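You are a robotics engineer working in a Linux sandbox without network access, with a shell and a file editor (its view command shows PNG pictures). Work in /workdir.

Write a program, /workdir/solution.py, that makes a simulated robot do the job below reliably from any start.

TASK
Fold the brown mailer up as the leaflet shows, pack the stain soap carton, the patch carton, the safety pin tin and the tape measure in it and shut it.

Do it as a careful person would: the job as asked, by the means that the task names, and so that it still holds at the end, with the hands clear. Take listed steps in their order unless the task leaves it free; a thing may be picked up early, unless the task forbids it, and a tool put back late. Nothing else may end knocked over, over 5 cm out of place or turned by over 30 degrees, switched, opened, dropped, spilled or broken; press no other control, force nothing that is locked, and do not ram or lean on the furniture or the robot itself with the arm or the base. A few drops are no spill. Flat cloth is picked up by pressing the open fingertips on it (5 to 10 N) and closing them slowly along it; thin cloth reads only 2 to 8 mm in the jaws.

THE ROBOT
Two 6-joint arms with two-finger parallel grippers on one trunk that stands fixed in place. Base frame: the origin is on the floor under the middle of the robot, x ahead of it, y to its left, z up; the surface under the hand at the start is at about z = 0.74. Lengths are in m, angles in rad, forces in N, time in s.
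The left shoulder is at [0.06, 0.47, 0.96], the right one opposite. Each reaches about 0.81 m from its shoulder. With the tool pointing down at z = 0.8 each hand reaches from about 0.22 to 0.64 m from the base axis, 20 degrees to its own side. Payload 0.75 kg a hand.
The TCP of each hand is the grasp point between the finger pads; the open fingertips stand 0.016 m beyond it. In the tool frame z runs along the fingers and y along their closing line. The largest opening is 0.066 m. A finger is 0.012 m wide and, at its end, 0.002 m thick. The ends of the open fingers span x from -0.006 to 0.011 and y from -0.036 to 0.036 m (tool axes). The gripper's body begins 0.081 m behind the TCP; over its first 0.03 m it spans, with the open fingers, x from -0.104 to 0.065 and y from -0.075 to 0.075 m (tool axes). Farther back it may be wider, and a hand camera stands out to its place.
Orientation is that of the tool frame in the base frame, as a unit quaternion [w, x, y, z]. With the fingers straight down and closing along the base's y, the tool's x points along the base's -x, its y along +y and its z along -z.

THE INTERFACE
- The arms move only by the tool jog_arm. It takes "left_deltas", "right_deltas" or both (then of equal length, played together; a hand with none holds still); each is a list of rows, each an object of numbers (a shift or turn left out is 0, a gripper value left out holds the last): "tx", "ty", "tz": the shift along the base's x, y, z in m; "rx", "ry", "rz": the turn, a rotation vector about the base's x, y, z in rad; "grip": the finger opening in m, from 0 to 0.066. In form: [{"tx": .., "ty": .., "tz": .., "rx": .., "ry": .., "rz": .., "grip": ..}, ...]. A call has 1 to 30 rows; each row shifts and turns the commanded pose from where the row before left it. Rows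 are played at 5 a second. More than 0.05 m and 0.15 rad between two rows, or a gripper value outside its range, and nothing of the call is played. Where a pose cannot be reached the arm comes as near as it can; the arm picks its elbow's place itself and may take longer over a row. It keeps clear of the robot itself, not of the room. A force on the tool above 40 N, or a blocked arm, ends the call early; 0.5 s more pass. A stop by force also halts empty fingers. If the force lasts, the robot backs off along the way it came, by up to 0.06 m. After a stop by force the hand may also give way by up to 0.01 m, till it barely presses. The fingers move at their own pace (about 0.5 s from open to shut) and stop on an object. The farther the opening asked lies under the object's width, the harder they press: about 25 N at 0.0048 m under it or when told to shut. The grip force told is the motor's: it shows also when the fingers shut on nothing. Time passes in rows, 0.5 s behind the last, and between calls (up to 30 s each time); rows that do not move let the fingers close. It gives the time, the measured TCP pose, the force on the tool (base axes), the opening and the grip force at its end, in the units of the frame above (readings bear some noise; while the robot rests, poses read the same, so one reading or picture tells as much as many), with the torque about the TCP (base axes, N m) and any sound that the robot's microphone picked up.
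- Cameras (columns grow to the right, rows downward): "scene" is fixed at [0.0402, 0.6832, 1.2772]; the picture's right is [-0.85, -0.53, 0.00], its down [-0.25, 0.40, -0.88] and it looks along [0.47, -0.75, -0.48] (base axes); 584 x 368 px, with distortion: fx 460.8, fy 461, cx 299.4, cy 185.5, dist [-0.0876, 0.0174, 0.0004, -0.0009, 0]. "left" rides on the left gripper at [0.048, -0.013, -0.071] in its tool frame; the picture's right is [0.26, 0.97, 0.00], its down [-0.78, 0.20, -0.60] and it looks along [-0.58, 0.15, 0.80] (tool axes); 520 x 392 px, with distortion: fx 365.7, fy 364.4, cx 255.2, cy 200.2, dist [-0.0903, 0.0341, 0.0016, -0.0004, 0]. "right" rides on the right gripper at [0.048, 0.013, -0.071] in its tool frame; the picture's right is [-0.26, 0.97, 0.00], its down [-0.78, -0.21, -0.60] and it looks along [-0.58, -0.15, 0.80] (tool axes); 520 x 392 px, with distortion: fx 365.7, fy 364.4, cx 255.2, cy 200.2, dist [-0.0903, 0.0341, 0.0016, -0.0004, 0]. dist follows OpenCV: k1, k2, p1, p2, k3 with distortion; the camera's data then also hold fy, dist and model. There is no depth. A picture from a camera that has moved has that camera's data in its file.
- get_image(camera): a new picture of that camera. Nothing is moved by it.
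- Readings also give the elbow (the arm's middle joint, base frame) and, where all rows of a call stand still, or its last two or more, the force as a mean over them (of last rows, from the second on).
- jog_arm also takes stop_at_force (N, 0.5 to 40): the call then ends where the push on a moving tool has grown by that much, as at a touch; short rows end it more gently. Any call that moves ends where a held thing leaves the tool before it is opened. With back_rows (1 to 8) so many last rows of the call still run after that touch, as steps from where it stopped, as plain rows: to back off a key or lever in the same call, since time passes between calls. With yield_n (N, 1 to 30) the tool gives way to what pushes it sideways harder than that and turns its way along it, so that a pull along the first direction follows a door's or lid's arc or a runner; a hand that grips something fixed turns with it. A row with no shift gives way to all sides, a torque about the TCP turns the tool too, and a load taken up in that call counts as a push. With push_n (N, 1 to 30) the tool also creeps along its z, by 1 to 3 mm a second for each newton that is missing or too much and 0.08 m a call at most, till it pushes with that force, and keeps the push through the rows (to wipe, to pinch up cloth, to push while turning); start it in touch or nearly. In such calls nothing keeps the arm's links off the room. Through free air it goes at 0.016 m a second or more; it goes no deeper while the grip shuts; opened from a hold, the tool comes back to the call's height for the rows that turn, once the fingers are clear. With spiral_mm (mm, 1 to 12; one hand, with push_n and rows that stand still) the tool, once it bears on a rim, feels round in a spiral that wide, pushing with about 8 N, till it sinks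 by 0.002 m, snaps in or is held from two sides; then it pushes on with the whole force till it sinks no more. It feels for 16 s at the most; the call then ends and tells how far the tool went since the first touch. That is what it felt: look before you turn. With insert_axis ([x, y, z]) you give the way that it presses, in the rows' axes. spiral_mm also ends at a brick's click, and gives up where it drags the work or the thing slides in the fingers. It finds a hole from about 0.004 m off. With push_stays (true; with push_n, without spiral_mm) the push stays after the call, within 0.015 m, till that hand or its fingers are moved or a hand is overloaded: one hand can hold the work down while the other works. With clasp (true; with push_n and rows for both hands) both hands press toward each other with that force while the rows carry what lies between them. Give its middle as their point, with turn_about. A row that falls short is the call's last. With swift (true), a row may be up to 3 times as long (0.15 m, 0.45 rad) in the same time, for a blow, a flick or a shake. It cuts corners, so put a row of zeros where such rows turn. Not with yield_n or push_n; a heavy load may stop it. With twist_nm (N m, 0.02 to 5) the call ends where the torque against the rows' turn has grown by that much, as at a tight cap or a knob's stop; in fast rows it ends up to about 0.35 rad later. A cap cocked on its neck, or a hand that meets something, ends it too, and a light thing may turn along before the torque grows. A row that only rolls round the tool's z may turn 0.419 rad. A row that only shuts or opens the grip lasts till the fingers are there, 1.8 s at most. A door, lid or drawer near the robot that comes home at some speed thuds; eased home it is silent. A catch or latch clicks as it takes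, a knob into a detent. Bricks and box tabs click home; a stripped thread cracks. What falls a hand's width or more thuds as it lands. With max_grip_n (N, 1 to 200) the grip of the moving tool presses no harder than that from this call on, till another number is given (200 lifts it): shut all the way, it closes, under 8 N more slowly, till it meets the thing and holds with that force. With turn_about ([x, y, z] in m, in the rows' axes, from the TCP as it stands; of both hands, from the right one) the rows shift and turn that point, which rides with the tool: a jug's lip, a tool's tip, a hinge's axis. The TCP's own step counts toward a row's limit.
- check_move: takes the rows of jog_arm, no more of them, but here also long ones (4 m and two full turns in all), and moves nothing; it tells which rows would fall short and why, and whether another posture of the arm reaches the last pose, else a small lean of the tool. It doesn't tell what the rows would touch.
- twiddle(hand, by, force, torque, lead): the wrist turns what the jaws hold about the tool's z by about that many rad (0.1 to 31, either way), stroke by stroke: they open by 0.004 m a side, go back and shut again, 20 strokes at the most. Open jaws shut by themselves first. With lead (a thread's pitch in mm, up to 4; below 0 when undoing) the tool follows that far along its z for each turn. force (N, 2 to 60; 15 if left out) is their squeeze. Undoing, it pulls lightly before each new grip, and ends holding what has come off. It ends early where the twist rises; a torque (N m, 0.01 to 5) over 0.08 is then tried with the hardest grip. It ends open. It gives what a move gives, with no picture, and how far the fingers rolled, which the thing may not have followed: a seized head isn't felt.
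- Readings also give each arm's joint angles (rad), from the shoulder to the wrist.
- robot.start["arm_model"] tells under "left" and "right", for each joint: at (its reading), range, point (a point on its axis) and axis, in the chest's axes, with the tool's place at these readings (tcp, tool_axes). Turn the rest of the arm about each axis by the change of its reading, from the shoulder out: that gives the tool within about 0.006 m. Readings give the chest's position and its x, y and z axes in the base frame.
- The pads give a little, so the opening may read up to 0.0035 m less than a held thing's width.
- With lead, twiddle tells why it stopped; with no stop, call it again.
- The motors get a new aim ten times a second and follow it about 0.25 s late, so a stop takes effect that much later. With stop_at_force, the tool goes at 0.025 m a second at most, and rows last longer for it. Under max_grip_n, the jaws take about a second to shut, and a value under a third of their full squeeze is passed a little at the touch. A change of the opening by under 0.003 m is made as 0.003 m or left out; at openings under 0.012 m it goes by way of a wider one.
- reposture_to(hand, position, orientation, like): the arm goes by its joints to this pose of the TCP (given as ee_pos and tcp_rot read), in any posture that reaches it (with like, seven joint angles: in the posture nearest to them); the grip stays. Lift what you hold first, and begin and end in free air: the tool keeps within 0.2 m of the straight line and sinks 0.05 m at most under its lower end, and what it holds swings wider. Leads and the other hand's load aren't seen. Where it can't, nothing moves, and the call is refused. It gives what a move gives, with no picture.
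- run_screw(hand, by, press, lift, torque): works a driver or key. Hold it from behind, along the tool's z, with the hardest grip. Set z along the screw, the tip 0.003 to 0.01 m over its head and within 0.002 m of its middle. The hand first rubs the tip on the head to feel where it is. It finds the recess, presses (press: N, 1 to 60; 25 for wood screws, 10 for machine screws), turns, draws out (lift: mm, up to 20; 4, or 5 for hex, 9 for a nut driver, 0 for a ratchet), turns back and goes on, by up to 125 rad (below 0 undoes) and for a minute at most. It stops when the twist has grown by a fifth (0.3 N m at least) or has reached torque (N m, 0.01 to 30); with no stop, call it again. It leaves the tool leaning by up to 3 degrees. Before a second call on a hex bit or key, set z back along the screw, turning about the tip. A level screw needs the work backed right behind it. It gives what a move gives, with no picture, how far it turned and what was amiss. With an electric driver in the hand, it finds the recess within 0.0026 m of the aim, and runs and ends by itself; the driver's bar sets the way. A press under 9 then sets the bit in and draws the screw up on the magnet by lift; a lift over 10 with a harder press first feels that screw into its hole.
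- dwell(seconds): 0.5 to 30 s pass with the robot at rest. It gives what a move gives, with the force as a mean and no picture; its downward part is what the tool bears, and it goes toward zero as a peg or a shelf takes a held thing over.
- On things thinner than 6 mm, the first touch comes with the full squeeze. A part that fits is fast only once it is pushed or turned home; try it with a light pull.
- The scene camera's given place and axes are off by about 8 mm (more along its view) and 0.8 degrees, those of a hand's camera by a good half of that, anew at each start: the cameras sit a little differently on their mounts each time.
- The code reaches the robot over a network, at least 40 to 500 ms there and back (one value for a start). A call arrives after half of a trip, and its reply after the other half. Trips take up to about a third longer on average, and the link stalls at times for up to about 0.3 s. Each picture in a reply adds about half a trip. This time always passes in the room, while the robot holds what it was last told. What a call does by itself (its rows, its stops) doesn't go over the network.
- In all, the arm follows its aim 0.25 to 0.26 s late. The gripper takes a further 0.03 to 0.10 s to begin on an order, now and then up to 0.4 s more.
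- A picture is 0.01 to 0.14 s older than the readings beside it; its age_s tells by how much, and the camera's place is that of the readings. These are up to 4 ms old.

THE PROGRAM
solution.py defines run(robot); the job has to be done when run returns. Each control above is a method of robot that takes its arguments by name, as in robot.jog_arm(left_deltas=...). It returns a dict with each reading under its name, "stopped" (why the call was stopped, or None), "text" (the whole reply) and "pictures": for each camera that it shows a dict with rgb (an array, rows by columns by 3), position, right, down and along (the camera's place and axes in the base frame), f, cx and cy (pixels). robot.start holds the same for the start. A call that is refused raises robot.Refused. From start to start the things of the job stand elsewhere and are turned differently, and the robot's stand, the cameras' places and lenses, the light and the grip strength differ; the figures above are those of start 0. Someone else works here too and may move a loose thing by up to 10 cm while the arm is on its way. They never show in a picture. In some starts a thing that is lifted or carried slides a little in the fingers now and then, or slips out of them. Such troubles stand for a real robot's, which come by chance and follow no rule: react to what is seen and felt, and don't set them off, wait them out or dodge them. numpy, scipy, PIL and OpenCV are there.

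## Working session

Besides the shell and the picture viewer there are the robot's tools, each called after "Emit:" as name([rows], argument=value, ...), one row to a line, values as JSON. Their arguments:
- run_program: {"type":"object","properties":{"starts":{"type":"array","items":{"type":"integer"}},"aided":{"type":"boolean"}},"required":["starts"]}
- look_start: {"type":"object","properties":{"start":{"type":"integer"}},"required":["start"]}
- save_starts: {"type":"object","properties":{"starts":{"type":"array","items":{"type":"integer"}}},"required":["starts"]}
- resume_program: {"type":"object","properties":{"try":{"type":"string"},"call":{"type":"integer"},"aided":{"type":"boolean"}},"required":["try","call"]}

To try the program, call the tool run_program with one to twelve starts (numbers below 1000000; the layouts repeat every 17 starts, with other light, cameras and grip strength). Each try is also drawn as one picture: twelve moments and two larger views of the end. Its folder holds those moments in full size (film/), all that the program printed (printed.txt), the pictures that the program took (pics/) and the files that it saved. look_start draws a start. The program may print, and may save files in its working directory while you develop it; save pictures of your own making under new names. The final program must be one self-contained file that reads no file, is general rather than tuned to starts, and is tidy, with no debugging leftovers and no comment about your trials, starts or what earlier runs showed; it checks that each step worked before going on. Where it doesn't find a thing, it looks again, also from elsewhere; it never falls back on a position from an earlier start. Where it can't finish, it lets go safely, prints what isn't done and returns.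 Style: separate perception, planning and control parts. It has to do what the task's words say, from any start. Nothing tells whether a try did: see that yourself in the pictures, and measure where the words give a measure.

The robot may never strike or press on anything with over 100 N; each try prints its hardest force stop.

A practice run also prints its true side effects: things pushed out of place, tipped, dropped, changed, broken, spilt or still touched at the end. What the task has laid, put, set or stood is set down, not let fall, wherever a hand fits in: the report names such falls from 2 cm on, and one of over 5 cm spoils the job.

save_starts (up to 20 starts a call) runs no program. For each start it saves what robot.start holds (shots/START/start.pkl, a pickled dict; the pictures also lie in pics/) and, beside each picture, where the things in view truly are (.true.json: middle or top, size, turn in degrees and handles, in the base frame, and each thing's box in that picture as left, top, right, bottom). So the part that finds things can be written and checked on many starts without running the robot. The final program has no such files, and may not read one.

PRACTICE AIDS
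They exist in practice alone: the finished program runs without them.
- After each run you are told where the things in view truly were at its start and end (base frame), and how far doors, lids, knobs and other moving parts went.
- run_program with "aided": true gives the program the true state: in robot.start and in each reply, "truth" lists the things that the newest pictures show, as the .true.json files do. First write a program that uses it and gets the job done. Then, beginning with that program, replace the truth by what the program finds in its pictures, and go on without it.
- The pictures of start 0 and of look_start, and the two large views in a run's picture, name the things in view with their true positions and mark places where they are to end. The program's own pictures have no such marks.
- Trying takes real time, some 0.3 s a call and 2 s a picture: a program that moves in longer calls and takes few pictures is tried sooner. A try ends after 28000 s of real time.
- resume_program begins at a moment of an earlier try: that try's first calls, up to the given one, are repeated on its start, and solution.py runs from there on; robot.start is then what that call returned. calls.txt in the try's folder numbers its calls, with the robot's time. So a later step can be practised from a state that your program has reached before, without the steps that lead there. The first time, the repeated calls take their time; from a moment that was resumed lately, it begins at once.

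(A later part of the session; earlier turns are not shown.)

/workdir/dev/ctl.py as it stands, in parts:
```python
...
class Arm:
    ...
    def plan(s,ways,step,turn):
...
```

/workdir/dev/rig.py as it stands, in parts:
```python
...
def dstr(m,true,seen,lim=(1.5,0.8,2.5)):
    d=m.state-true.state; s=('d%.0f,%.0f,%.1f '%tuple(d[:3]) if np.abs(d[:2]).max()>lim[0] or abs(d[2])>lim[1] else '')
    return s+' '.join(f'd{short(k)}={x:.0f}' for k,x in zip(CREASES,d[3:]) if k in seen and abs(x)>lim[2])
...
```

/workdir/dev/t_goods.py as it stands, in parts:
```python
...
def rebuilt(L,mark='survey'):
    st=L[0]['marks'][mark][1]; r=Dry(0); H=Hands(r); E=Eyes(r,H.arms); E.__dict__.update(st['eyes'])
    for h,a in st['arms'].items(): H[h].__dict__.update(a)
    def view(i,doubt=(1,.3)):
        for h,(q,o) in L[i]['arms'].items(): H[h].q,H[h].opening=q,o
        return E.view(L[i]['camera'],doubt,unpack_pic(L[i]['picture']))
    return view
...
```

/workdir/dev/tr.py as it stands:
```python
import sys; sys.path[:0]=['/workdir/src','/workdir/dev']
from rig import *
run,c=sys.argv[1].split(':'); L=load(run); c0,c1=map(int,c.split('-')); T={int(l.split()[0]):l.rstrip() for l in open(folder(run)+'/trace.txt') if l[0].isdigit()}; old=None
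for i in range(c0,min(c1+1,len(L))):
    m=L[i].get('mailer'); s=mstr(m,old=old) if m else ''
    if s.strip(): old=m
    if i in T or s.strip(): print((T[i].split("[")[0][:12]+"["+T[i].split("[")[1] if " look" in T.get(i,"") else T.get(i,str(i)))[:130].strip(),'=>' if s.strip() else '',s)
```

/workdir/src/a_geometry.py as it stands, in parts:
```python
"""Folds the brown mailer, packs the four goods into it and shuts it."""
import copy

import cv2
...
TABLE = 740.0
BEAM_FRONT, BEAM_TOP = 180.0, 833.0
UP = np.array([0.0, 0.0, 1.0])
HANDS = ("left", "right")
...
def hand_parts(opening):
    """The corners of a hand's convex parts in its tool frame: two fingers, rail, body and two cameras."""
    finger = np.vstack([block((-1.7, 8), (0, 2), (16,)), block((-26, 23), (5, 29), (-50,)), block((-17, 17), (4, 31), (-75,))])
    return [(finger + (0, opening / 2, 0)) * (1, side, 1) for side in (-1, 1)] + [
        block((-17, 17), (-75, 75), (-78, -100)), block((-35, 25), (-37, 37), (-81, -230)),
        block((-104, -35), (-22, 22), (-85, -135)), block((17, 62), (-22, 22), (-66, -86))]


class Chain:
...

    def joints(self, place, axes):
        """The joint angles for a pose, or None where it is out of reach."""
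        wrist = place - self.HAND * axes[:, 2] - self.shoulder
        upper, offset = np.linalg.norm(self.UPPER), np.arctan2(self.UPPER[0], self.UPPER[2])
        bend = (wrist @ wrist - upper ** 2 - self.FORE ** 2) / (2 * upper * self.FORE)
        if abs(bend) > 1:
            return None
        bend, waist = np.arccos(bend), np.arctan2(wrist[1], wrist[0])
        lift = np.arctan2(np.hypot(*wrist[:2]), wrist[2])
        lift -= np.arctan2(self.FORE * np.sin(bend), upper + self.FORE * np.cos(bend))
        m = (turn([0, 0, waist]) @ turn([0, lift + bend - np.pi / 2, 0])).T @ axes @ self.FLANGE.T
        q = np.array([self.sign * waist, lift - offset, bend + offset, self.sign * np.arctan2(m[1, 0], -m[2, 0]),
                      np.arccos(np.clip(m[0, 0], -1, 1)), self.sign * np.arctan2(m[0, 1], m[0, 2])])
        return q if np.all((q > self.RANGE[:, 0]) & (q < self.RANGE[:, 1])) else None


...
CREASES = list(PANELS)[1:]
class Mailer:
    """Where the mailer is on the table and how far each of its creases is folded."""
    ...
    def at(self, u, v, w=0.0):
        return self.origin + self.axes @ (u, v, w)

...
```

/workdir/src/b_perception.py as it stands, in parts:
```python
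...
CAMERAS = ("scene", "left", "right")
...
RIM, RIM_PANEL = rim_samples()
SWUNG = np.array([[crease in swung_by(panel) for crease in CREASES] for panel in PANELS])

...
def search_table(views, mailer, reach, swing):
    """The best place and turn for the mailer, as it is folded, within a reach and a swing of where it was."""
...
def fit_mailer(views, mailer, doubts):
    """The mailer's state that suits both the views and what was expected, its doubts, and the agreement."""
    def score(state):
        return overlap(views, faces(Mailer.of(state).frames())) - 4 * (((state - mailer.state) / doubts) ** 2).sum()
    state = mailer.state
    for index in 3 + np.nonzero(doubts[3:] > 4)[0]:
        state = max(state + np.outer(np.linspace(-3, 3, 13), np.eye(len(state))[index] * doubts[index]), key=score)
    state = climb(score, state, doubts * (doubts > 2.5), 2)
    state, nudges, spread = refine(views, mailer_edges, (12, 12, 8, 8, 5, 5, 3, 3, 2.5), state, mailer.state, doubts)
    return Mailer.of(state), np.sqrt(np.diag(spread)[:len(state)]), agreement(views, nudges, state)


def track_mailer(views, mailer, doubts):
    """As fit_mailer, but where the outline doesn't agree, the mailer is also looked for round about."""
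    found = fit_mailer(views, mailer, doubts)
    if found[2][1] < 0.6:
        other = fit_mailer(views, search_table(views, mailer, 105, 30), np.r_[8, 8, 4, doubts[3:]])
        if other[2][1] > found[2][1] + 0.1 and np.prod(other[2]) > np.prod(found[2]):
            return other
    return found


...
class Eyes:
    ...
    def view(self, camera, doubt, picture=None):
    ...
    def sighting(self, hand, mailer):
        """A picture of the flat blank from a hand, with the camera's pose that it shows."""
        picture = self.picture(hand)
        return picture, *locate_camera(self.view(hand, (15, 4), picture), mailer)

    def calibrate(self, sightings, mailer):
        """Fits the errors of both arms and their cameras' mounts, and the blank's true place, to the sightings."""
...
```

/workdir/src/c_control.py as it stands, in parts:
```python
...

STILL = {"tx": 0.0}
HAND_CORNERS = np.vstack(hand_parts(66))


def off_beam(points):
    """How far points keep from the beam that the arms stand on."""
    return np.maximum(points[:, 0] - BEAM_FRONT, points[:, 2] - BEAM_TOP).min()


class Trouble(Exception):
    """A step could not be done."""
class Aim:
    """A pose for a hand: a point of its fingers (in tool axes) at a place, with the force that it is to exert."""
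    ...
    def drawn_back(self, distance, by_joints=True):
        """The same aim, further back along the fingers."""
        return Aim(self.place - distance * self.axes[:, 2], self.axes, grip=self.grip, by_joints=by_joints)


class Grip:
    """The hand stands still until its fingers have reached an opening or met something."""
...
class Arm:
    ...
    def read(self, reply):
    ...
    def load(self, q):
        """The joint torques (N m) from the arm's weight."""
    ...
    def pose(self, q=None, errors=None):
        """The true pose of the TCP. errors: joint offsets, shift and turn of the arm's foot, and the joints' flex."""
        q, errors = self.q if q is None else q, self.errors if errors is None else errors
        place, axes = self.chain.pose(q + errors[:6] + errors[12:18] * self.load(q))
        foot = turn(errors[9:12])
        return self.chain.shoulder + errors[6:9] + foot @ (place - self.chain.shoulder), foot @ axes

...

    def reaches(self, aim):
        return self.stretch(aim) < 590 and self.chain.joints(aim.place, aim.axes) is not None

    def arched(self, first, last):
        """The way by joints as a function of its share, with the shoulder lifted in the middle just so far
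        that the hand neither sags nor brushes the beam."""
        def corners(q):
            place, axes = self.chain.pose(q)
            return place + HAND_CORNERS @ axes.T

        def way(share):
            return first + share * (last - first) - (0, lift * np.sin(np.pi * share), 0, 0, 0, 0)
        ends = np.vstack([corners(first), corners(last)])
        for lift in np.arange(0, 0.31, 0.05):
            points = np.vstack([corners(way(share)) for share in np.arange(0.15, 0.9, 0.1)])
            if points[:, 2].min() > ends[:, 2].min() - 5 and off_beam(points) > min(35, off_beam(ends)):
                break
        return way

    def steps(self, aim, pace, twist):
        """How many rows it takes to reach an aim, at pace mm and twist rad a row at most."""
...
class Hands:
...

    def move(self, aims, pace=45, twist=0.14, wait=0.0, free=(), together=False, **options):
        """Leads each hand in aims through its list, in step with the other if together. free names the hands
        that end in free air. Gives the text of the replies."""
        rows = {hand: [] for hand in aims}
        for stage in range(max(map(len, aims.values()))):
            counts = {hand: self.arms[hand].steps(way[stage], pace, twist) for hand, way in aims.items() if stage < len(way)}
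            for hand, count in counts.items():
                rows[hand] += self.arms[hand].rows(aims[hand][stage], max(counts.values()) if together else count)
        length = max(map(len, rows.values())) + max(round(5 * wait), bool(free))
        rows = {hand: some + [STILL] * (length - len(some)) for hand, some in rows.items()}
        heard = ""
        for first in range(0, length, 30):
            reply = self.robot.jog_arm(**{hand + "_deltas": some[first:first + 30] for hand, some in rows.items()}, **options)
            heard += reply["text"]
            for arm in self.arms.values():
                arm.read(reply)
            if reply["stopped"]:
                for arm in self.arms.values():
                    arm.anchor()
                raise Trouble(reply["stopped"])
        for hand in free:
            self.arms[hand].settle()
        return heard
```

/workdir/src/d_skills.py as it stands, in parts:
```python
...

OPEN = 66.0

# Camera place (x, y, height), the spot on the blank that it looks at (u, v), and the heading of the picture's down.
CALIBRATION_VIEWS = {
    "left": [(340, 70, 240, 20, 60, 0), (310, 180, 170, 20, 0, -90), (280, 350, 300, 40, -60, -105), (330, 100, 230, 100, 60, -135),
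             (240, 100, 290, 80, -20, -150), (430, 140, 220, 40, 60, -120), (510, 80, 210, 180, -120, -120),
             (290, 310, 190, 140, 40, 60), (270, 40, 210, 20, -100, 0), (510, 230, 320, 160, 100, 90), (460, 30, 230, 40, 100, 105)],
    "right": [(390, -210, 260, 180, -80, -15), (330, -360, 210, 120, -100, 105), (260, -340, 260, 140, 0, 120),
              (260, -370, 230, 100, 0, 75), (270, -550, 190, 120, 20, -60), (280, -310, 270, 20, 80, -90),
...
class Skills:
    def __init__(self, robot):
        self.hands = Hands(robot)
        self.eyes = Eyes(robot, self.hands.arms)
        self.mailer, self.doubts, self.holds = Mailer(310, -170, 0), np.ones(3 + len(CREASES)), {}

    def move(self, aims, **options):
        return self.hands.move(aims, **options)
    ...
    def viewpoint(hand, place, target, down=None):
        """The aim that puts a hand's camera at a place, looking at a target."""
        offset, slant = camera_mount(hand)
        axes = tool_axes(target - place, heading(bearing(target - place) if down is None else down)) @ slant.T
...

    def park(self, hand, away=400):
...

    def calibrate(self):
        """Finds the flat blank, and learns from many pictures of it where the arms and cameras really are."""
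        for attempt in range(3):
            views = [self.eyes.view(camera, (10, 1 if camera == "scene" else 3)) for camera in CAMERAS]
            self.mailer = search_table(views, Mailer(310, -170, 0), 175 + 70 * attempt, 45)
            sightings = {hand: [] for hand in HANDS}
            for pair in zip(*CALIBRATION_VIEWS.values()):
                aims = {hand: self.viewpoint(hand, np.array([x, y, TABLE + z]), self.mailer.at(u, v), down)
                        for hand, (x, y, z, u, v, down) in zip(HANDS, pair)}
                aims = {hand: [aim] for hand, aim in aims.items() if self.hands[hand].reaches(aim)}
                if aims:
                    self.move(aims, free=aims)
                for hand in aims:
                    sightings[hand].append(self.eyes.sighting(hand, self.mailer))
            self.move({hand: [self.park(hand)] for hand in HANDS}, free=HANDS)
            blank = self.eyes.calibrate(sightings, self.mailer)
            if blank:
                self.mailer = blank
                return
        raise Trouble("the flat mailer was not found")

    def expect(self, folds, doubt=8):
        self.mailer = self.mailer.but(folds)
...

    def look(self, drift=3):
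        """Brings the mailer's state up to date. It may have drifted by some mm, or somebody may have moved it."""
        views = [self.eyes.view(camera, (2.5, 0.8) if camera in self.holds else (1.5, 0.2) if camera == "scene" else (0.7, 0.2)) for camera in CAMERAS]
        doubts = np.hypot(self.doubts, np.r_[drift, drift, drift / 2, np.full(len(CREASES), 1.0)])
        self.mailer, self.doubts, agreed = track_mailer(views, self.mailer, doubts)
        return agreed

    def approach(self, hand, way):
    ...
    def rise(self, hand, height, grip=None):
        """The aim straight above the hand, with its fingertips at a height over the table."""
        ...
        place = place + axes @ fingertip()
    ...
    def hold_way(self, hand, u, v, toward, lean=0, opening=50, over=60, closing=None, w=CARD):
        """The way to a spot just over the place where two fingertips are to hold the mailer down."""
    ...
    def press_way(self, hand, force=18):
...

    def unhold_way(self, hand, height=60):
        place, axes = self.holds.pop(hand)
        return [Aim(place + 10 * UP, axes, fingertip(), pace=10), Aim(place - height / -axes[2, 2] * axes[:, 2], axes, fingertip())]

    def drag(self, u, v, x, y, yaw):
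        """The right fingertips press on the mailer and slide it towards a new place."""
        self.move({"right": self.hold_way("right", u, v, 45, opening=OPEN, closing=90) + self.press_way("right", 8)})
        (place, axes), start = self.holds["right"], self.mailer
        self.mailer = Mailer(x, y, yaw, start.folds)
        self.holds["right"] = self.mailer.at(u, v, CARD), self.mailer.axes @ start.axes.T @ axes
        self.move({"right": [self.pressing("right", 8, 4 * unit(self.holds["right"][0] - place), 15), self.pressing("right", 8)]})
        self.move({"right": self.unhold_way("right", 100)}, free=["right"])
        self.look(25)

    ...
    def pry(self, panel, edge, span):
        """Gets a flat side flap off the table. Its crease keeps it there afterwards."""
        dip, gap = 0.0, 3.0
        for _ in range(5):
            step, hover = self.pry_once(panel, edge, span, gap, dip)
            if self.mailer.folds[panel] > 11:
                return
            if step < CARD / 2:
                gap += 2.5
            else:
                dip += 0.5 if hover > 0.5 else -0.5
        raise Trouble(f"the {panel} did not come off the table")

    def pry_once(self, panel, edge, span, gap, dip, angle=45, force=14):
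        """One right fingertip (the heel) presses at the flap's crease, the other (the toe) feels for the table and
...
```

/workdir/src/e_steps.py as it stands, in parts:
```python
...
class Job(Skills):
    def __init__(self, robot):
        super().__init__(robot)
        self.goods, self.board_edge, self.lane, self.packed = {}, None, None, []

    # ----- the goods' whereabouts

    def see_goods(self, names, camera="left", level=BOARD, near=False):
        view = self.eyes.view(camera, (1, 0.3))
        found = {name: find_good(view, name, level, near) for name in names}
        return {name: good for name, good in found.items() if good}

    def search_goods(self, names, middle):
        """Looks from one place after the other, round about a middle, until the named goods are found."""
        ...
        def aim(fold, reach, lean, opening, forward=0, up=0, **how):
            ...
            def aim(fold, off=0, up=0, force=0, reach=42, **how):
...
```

```bash
cd /workdir && sed -n 300,420p src/b_perception.py; for r in 2 5 6 9 11; do grep "goods" runs/072_start$r/trace.txt | grep -o "d[-0-9]*,[-0-9]*,[-0-9]*\|:-" | tr '\n' ' '; grep -c goods runs/072_start$r/trace.txt; done
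```

```text
def stated_pose(picture):
    return 1000 * np.array(picture["position"]), Rotation.from_matrix(np.c_[picture["right"], picture["down"], picture["along"]]).as_matrix()


def locate_camera(view, mailer):
    """Where a camera really is, going by the flat blank: the view from there, the pose's spread, and the agreement."""
    polygons = faces(mailer.frames())
    swing = climb(lambda swing: overlap([view.nudged(np.r_[0, 0, 0, swing])], polygons), np.zeros(3), np.full(3, 2 * DEG))
    view = view.nudged(np.r_[0, 0, 0, swing])

    def measure(view, _, reach):
        *found, columns = mailer_edges(view, mailer.state, reach)
        return *found, columns[:, :0]
    _, nudges, spread = refine([view], measure, (14, 14, 14, 8, 8, 5, 5, 3, 3, 2, 2))
    return view.nudged(nudges[0]), spread, agreement([view], nudges, mailer.state)


def locate_fingers(hand, pictures, gains):
    """The errors of a hand camera's mount and their spread, from the outline of the wide open fingers."""
    typical = np.percentile([picture["rgb"] for picture in pictures], 70, axis=0).astype("u1")
    view = View(pictures[0] | {"rgb": typical}, gains, *camera_mount(hand), (4, 0.4))
    edges = [((8.1, 35.4, 16), (0.208, 0.408, -1), (1, 0, 0), np.linspace(3, 30, 8)),
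             ((8.1, 33, 16), (-1, 0, 0), (0, -1, 0.5), np.linspace(2, 8, 6)),
             ((-1.7, 33, 16), (-0.35, 0.094, -1), (-1, -1, 0), np.linspace(3, 45, 10))]
    points, tangents, outward = np.array([np.array([np.add(corner, step * np.array(along)), along, out]) * (1, side, 1)
                                          for side in (-1, 1) for corner, along, out, steps in edges for step in steps]).transpose(1, 0, 2)
    grey = view.rgb.mean(2)
    darkness, logs = grey.max() - grey, np.log(grey + 5)

    def contrast(shift):
        pixels, normals, _ = view.nudged(np.r_[shift, 0, 0, 0]).across(points, tangents, outward)
        return np.nansum(np.minimum(sample(logs, pixels + 5 * normals) - sample(logs, pixels - 5 * normals), 0.6))

    def measure(view, _, reach):
        pixels, normals, slopes = view.across(points, tangents, outward)
        return points, view.edge_offsets(darkness, pixels, normals, reach), slopes, np.zeros((len(points), 0))
    shift = np.r_[max(block(*[np.arange(-12, 13, 2)] * 3), key=contrast), 0, 0, 0]
    _, nudges, spread = refine([view.nudged(shift)], measure, (9, 9, 5, 5, 3, 3))
    return shift + nudges[0], spread


class Eyes:
    """The three cameras, placed by the arms' readings and by what the calibration found."""
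    BEAM = [block((60, BEAM_FRONT), (y, y + 80), (790, BEAM_TOP)) for y in range(-560, 500, 80)]
    ARM_DOUBTS = np.r_[DEG * np.array([1.5, 1.5, 1.5, 3, 3, 3]), 8, 8, 8, np.full(3, 0.5 * DEG), DEG * np.array([0, 0.2, 0.2, 1.5, 1.5, 1.5])]

    def __init__(self, robot, arms):
        self.robot, self.arms = robot, arms
        self.gains = {camera: white_balance(picture) for camera, picture in robot.start["pictures"].items()}
        self.mounts, self.scene = {hand: np.zeros(6) for hand in HANDS}, stated_pose(robot.start["pictures"]["scene"])

    def picture(self, camera):
        return self.robot.get_image(camera=camera)["pictures"][camera]

    def readings(self, hand, picture):
        """The joint readings that belong to a picture."""
        (place, axes), (offset, slant) = stated_pose(picture), camera_mount(hand)
        q = self.arms[hand].chain.joints(place - axes @ slant.T @ offset, axes @ slant.T)
        return self.arms[hand].q if q is None else q

    def camera_pose(self, hand, q, errors, mount):
        (place, axes), (offset, slant) = self.arms[hand].pose(q, errors), camera_mount(hand, mount)
        return place + axes @ offset, axes @ slant

    def view(self, camera, doubt, picture=None):
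        picture = picture or self.picture(camera)
        if camera == "scene":
            pose = self.scene
        else:
            pose = self.camera_pose(camera, self.readings(camera, picture), self.arms[camera].errors, self.mounts[camera])
        view, parts = View(picture, self.gains[camera], *pose, doubt), list(self.BEAM)
        for hand, arm in self.arms.items():
            place, axes = arm.pose()
            parts += [place + corners @ axes.T for corners in hand_parts(arm.opening)[:2 if hand == camera else 6]]
        view.hide(parts)
        return view

    def sighting(self, hand, mailer):
        """A picture of the flat blank from a hand, with the camera's pose that it shows."""
        picture = self.picture(hand)
        return picture, *locate_camera(self.view(hand, (15, 4), picture), mailer)

    def calibrate(self, sightings, mailer):
        """Fits the errors of both arms and their cameras' mounts, and the blank's true place, to the sightings."""
        floor, terms = np.diag(np.repeat([0.5, 0.1 * DEG], 3) ** 2), []
        for hand, some in sightings.items():
            good = [(self.readings(hand, picture), view, np.linalg.cholesky(np.linalg.inv(spread + floor)))
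                    for picture, view, spread, (count, share) in some if count > 40 and share > 0.7]
            if len(good) < 5:
                return None
            mount, spread = locate_fingers(hand, [picture for picture, *_ in some], self.gains[hand])
            terms.append((hand, good, mount, np.linalg.cholesky(np.linalg.inv(spread))))
        scales = np.r_[np.tile(np.r_[self.ARM_DOUBTS, 4, 4, 4, np.full(3, 0.4 * DEG)], 2), 50, 50, 10]

        def residuals(x):
            *errors, shift = np.split(x * scales, [24, 48])
            blank, rows = Mailer(*(mailer.state[:3] + shift)), [x]
            back = mailer.axes @ blank.axes.T
            for (hand, good, mount, weights), error in zip(terms, errors):
                rows.append((error[18:] - mount) @ weights)
                for q, view, weights in good:
                    place, axes = self.camera_pose(hand, q, error[:18], error[18:])
                    rows.append(np.r_[mailer.at(*blank.local(place)) - view.place, turn_of(back @ axes @ view.axes.T)] @ weights)
            return np.concatenate(rows)
        rough = least_squares(residuals, np.zeros(len(scales)), loss="soft_l1", f_scale=2, max_nfev=15)
        self.report = least_squares(residuals, rough.x, loss="cauchy", f_scale=2.5, max_nfev=10)
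        *errors, shift = np.split(self.report.x * scales, [24, 48])
        for hand, error in zip(sightings, errors):
            self.arms[hand].errors, self.mounts[hand] = error[:18], error[18:]
        blank = Mailer(*(mailer.state[:3] + shift))
        view = locate_camera(self.view("scene", (10, 1)), blank)[0]
        self.scene = view.place, view.axes
        return blank
d-2,0,4 10
d-3,1,0 d-3,1,4 10
d-2,0,4 10
d-3,-1,0 d-3,0,4 10
d2,-1,4 d-1,0,4 d4,-1,4 10
```

```bash
cd /workdir && ls dev; cat dev/t_goods.py | head -30; for r in 2 5 6 9 11 13; do python dev/tr.py 72.$r:172-200 | grep -A3 "draw_ears\|square" | grep -o " F=[0-9]* B=[0-9]*\| [FB]=[0-9]*" | tr '\n' ';'; echo; done; grep -h " look" runs/072*/trace.txt | grep -o "\[[0-9]* [0-9.]*\]" | tr -d '[]' | sort -k2 -n | head -32 | tr '\n' ';'
```

```text
X_0.pkl
__pycache__
beam.py
blank.py
bundle.py
cal_0.pkl
calfit.py
calfit2.py
calfit3.py
ctl.py
design.py
dry.py
dryall.py
ex.py
fing.py
geo.py
give.py
grip.py
ident.py
ident2.py
kin.py
lib.py
margins.py
mont.py
old_flatten.txt
pics.py
proj0.py
rect.py
rect2.py
rig.py
s_pack.py
src_060
sweep.py
t_cal.py
t_goods.py
tips.py
tipz.py
tr.py
true_poses.npy
view.py
import sys; sys.path[:0]=['/workdir/src','/workdir/dev']
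from rig import *
def rebuilt(L,mark='survey'):
    st=L[0]['marks'][mark][1]; r=Dry(0); H=Hands(r); E=Eyes(r,H.arms); E.__dict__.update(st['eyes'])
    for h,a in st['arms'].items(): H[h].__dict__.update(a)
    def view(i,doubt=(1,.3)):
        for h,(q,o) in L[i]['arms'].items(): H[h].q,H[h].opening=q,o
        return E.view(L[i]['camera'],doubt,unpack_pic(L[i]['picture']))
    return view
if __name__=='__main__':
  for a in sys.argv[1:]:
    run,c=a.split(':'); L=load(run); view=rebuilt(L)
    for i in map(int,c.split(',')):
        v=view(i); out=[]; t0=time.time()
        for n,(p,yaw) in L[i]['goods'].items():
            if p[2]>760: continue
            for fl in (False,True):
                g=find_good(v,n,BOARD if p[2]>745 else TABLE+3,fl)
                out.append((n[:3] if not fl else '')+(' -' if g is None else ' %.0f,%.0f,%.0f'%tuple(g.place-p)+('/%.0f'%((g.yaw-yaw+90)%180-90) if g.is_carton else '')))
        print(run,i,*out,'%.1fs'%(time.time()-t0))
 F=83 B=88; F=75 B=80; F=88 B=86;
 F=89 B=88; F=76 B=80; F=87 B=88;
 F=88 B=88; F=76 B=80; F=86 B=86;
 F=90 B=87; F=77 B=79; F=88 B=87;
 F=87 B=89; F=75 B=80; F=87 B=87;
 F=83 B=87; F=76 B=80; F=88 B=86;
431 0.63;805 0.70;974 0.74;274 0.80;291 0.80;568 0.82;276 0.83;284 0.83;567 0.83;304 0.84;349 0.84;288 0.85;330 0.85;374 0.85;599 0.86;206 0.87;322 0.87;356 0.87;392 0.87;404 0.87;433 0.87;626 0.87;300 0.88;369 0.88;305 0.89;326 0.89;332 0.89;492 0.89;570 0.89;602 0.89;305 0.90;366 0.90;
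```

```bash
cd /workdir && cat > dev/t_wide.py <<'E'
import sys; sys.path[:0]=['/workdir/src','/workdir/dev']
from t_goods import *
def looks(run,calls=None,below=1):
    L=load(run); view=rebuilt(L)
    for i,e in enumerate(L):
        if 'look' in e and 'picture' in e and (i in calls if calls else e['look'][4][1]<below):
            yield i,[view(k,(2.5,.8) if L[k]['camera'] in L[k]['holds'] else (1.5,.2) if L[k]['camera']=='scene' else (.7,.2)) for k in(i-2,i-1,i)],e
if __name__=='__main__':
  for a in sys.argv[2:]:
    run,_,c=a.partition(':')
    for i,V,e in looks(run,[int(x) for x in c.split(',')] if c else None,float(sys.argv[1])):
        prior,doubts,m,d,ag,seen=e['look']; t=time.process_time(); w=refit_mailer(V,prior); t=time.process_time()-t
        print(run,i,'[%d %.2f]'%ag,dstr(m,e['mailer'],seen,(4,2,12)),'| [%d %.2f]'%w[2],dstr(w[0],e['mailer'],seen,(4,2,12)),'%.1fs'%t)
E
python - <<'E'
s=open('/workdir/src/b_perception.py').read()
s=s.replace('''def track_mailer(''','''def refit_mailer(views, mailer):
    """As fit_mailer, where any fold may be far from what was expected."""
    for _ in range(2):
        mailer, *rest = fit_mailer(views, mailer, np.r_[8, 8, 4, FOLD_DOUBTS])
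    return mailer, *rest


def track_mailer(''')
s=s.replace('''SWUNG = np''','''FOLD_DOUBTS = np.array([8 if "top" in crease or "ear" in crease else 28 for crease in CREASES])
SWUNG = np''')
open('/workdir/src/b_perception.py','w').write(s)
E
python dev/t_wide.py 0.86 72.5 72.13:235,240,244,221,226 72.2 72.9
```

```text
72.5 258 [330 0.85]  | [325 0.89]  0.4s
72.5 341 [431 0.63] dL=34 dT=-19 dlw=26 drw=40 | [536 0.97] dli=12 drw=87 0.4s
72.5 355 [805 0.70] dL=80 dT=24 dlw=38 drw=40 | [786 0.96] dT=48 dli=17 dlw=77 0.5s
72.5 361 [974 0.74] dL=81 dT=19 dlt=-13 dlw=38 drw=40 | [1022 0.92] dlt=-21 dli=31 dro=39 drw=68 0.5s
72.13 221 [291 0.80]  | [316 0.78] drfe=-34 dri=40 0.5s
72.13 226 [288 0.85]  | [321 0.86] d6,-6,0.0 dF=-26 dli=-37 dro=-25 dri=-31 0.5s
72.13 235 [261 0.92] d-10,16,1.1 dlfe=-22 dlbe=-21 dli=64 | [233 0.86] d5,8,5.6 dF=-40 dlfe=-22 dlbe=-25 dli=64 0.4s
72.13 240 [284 0.83] dlt=84 dli=36 | [251 0.71] d4,4,4.4 dF=-33 dlt=85 dli=39 0.6s
72.13 244 [264 0.92] dlt=74 dli=101 | [277 0.90] d-0,6,0.3 dlfe=-13 dlbe=-12 dlt=74 dli=101 0.6s
72.2 216 [374 0.85] d3,-4,0.2  | [352 0.87] dro=46 dri=72 0.5s
72.9 142 [276 0.83]  | [299 0.86]  0.5s
72.9 148 [349 0.84]  | [345 0.86]  0.5s
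```

```bash
cd /workdir && cp -r src dev/src_072 && python - <<'E'
def edit(path,*pairs):
    s=open(path).read()
    for a,b in pairs:
        assert s.count(a)==1,(path,a,s.count(a))
        s=s.replace(a,b)
    open(path,'w').write(s)
edit('src/a_geometry.py',
('import copy\n','import contextlib\nimport copy\n'),
('''    def joints(self, place, axes):
        """The joint angles for a pose, or None where it is out of reach."""''','''    def joints(self, place, axes, margin=-0.06):
        """The joint angles for a pose, or None where they would keep less than a margin from their ends."""'''),
('''        return q if np.all((q > self.RANGE[:, 0]) & (q < self.RANGE[:, 1])) else None''','''        low, high = self.RANGE.T
        return np.clip(q, low, high) if np.all((q > low + margin) & (q < high - margin)) else None'''))
edit('src/b_perception.py',
('''FOLD_DOUBTS = np.array([8 if "top" in crease or "ear" in crease else 28 for crease in CREASES])
''','''FARTHEST = np.array([120 if crease.endswith(("tuck", "inner")) else 100 for crease in CREASES])
'''),
('''    for index in 3 + np.nonzero(doubts[3:] > 4)[0]:
        state = max(state + np.outer(np.linspace(-3, 3, 13), np.eye(len(state))[index] * doubts[index]), key=score)
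''','''    for index in 3 + np.nonzero(doubts[3:] > 4)[0]:
        folds = np.clip(state[index] + doubts[index] * np.linspace(-3, 3, 13), -15, FARTHEST[index - 3])
        state = max(state + np.outer(folds - state[index], np.eye(len(state))[index]), key=score)
'''))
s=open('src/b_perception.py').read(); a=s.index('def refit_mailer'); b=s.index('# ----- the goods')
s=s[:a]+'''def refit_mailer(views, mailer, doubts, creases):
    """As fit_mailer, where some creases may be folded quite otherwise than was thought."""
    doubts = np.maximum(doubts, np.r_[5, 5, 2.5, 28 * np.isin(CREASES, creases)])
    return fit_mailer(views, fit_mailer(views, mailer, doubts)[0], doubts)


def track_mailer(views, mailer, doubts, creases, lost=False):
    """As fit_mailer, but where the outline doesn't agree, other folds of some creases are tried, and other places."""
    def better(other):
        return other if other[2][1] > found[2][1] + 0.1 and np.prod(other[2]) > np.prod(found[2]) else found
    found = refit_mailer(views, mailer, doubts, creases) if lost else fit_mailer(views, mailer, doubts)
    if found[2][1] < 0.78 and not lost:
        found = better(refit_mailer(views, mailer, doubts, creases))
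    if found[2][1] < (0.85 if lost else 0.7):
        found = better(refit_mailer(views, search_table(views, mailer, 140 if lost else 105, 30), np.r_[8, 8, 4, doubts[3:]], creases if lost else ()))
    return found


'''+s[b:]
open('src/b_perception.py','w').write(s)
edit('src/c_control.py',
('self.chain.joints(aim.place, aim.axes) is not None','self.chain.joints(aim.place, aim.axes, 0.06) is not None'),
('''        that the hand neither sags nor brushes the beam."""''','''        that neither the hand nor its fingertips sag, and that it doesn't brush the beam."""'''),
('''        ends = np.vstack([corners(first), corners(last)])
        for lift in np.arange(0, 0.31, 0.05):
            points = np.vstack([corners(way(share)) for share in np.arange(0.15, 0.9, 0.1)])
            if points[:, 2].min() > ends[:, 2].min() - 5 and off_beam(points) > min(35, off_beam(ends)):
                break
''','''
        def clearances(postures):
            points = np.array([corners(q) for q in postures])
            return np.array([points[..., 2].min(), points[:, FINGER_ENDS, 2].min(), min(off_beam(points), 40)])
        least = clearances([first, last]) - 5
        for lift in np.arange(0, 0.31, 0.05):
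            if np.all(clearances(map(way, np.arange(0.15, 0.9, 0.1))) > least):
                break
'''),
('HAND_CORNERS = np.vstack(hand_parts(66))\n','HAND_CORNERS = np.vstack(hand_parts(OPEN))\nFINGER_ENDS = HAND_CORNERS[:, 2] > 0\n'),
('STILL = {"tx": 0.0}\n','OPEN = 66.0\nSTILL = {"tx": 0.0}\n'),
('points[:, 0] - BEAM_FRONT, points[:, 2] - BEAM_TOP','points[..., 0] - BEAM_FRONT, points[..., 2] - BEAM_TOP'),
('''    def move(self, aims, pace=45, twist=0.14, wait=0.0, free=(), together=False, **options):
        """Leads each hand in aims through its list, in step with the other if together. free names the hands
        that end in free air. Gives the text of the replies."""
        rows = {hand: [] for hand in aims}
        for stage in range(max(map(len, aims.values()))):
            counts = {hand: self.arms[hand].steps(way[stage], pace, twist) for hand, way in aims.items() if stage < len(way)}
            for hand, count in counts.items():
                rows[hand] += self.arms[hand].rows(aims[hand][stage], max(counts.values()) if together else count)
''','''    def plan(self, aims, pace, twist):
        """The rows for each hand. If any aim is out of reach, the arms' state stays as it was."""
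        arms = {hand: copy.copy(self.arms[hand]) for hand in aims}
        rows = {hand: [row for aim in aims[hand] for row in arm.rows(aim, arm.steps(aim, pace, twist))] for hand, arm in arms.items()}
        for hand, arm in arms.items():
            vars(self.arms[hand]).update(vars(arm))
        return rows

    def move(self, aims, pace=45, twist=0.14, wait=0.0, free=(), **options):
        """Leads each hand in aims through its list. free names the hands that end in free air. Gives the
        text of the replies."""
        rows = self.plan(aims, pace, twist)
'''),
('''    def reaches(self, aim):''','''    def pinches(self):
        """Whether the fingers are shut on card."""
        return 0.8 < self.opening < 12

    def reaches(self, aim):'''))
print(open('src/d_skills.py').read().count('together'),open('src/e_steps.py').read().count('together'))
edit('src/d_skills.py',
('OPEN = 66.0\n\n',''),
('''np.ones(3 + len(CREASES)), {}
''','''np.ones(3 + len(CREASES)), {}
        self.at_work = ()
'''),
('''        for attempt in range(3):
            views = [self.eyes.view(camera, (10, 1 if camera == "scene" else 3)) for camera in CAMERAS]
            self.mailer = search_table(views, Mailer(310, -170, 0), 175 + 70 * attempt, 45)
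            sightings = {hand: [] for hand in HANDS}
            for pair in zip(*CALIBRATION_VIEWS.values()):
                aims = {hand: self.viewpoint(hand, np.array([x, y, TABLE + z]), self.mailer.at(u, v), down)
                        for hand, (x, y, z, u, v, down) in zip(HANDS, pair)}
                aims = {hand: [aim] for hand, aim in aims.items() if self.hands[hand].reaches(aim)}
                if aims:
                    self.move(aims, free=aims)
                for hand in aims:
                    sightings[hand].append(self.eyes.sighting(hand, self.mailer))
            self.move({hand: [self.park(hand)] for hand in HANDS}, free=HANDS)
            blank = self.eyes.calibrate(sightings, self.mailer)
            if blank:
                self.mailer = blank
                return
        raise Trouble("the flat mailer was not found")
''','''        views = [self.eyes.view(camera, (10, 1 if camera == "scene" else 3)) for camera in CAMERAS]
        self.mailer = search_table(views, Mailer(310, -170, 0), 210, 45)
        sightings = {hand: [] for hand in HANDS}
        for pair in zip(*CALIBRATION_VIEWS.values()):
            aims = {hand: self.viewpoint(hand, np.array([x, y, TABLE + z]), self.mailer.at(u, v), down)
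                    for hand, (x, y, z, u, v, down) in zip(HANDS, pair)}
            aims = {hand: [aim] for hand, aim in aims.items() if self.hands[hand].reaches(aim)}
            if aims:
                self.move(aims, free=aims)
            for hand in aims:
                sightings[hand].append(self.eyes.sighting(hand, self.mailer))
        self.move({hand: [self.park(hand)] for hand in HANDS}, free=HANDS)
        blank = self.eyes.calibrate(sightings, self.mailer)
        if blank is None:
            raise Trouble("the flat mailer was not seen often enough")
        self.mailer = blank
        if self.look() < 0.7 or np.abs(self.mailer.state[:3] - blank.state[:3]).max() > 5:
            raise Trouble("the mailer did not stay where it was measured")
'''),
('''    def look(self, drift=3):
        """Brings the mailer's state up to date. It may have drifted by some mm, or somebody may have moved it."""
''','''    def look(self, drift=3, lost=False):
        """Brings the mailer's state up to date, and gives the share of its outline that agrees. It may have drifted
        by some mm, or somebody may have moved it, but the creases that are being worked on must be about as expected."""
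'''),
('''        self.mailer, self.doubts, agreed = track_mailer(views, self.mailer, doubts)
        return agreed
''','''        expected = self.mailer.folds
        self.mailer, self.doubts, (_, share) = track_mailer(views, self.mailer, doubts, self.at_work, lost)
        for name in () if lost else self.at_work:
            self.check(name, expected[name] - 25, expected[name] + 25)
        return share

    def check(self, crease, least, most=180):
        if not least <= self.mailer.folds[crease] <= most:
            raise Trouble(f"the crease of the {crease} part stands at {self.mailer.folds[crease]:.0f} degrees")

    def check_pinch(self, hand):
        if not self.hands[hand].pinches():
            raise Trouble(f"the {hand} fingers do not hold the card")
'''),
('''    def unhold_way(self, hand, height=60):
        place''','''    def hold(self, hand, *where, force=18, **how):
        if hand not in self.holds:
            self.move({hand: self.hold_way(hand, *where, **how) + self.press_way(hand, force)})

    def unhold_way(self, hand, height=60):
        if hand not in self.holds:
            return []
        place'''),
('''    def drag(self, u''','''    def let_go(self):
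        """From wherever they are, the hands open, draw back along their fingers, rise and park."""
        self.holds.clear()
        for hand, arm in self.hands.arms.items():
            place, axes = arm.pose()
            loose = Aim(place + 8 * UP, axes, pace=8)
            for way in (lambda: [Grip(min(arm.opening + 14, OPEN)), loose], lambda: [loose.drawn_back(70 * (place[2] < TABLE + 200), False)],
                        lambda: [self.rise(hand, 200)], lambda: [self.park(hand)]):
                with contextlib.suppress(Trouble):
                    self.move({hand: way()}, free=[hand], max_grip_n=200)

    def drag(self, u'''),
('''        for _ in range(5):
            step, hover = self.pry_once(panel, edge, span, gap, dip)
            if self.mailer.folds[panel] > 11:
                return
            if step''','''        for _ in range(5):
            if self.mailer.folds[panel] > 11:
                return
            step, hover = self.pry_once(panel, edge, span, gap, dip)
            if step'''),
('''        raise Trouble(f"the {panel} did not come off the table")
''','''        self.check(panel, 11)
'''))
E
grep -n "self.move({\"left\": self.hold_way\|self.move({\"right\": self.hold_way" src/*.py | cut -c1-140
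```

```text
0 0
src/d_skills.py:160:        self.move({"right": self.hold_way("right", u, v, 45, opening=OPEN, closing=90) + self.press_way("right", 8)})
src/e_steps.py:72:        self.move({"left": self.hold_way("left", -10, 60, -70) + self.press_way("left")})
src/e_steps.py:82:        self.move({"left": self.hold_way("left", -105, 40, -90, opening=20) + self.press_way("left")})
src/e_steps.py:91:        self.move({"left": self.hold_way("left", -30, 160, -90, 45, 36, 90) + self.press_way("left")})
src/e_steps.py:424:        self.move({"left": self.hold_way("left", -22, 98, -90, 36, OPEN, closing=180, w=68)}, free=["left"])
```

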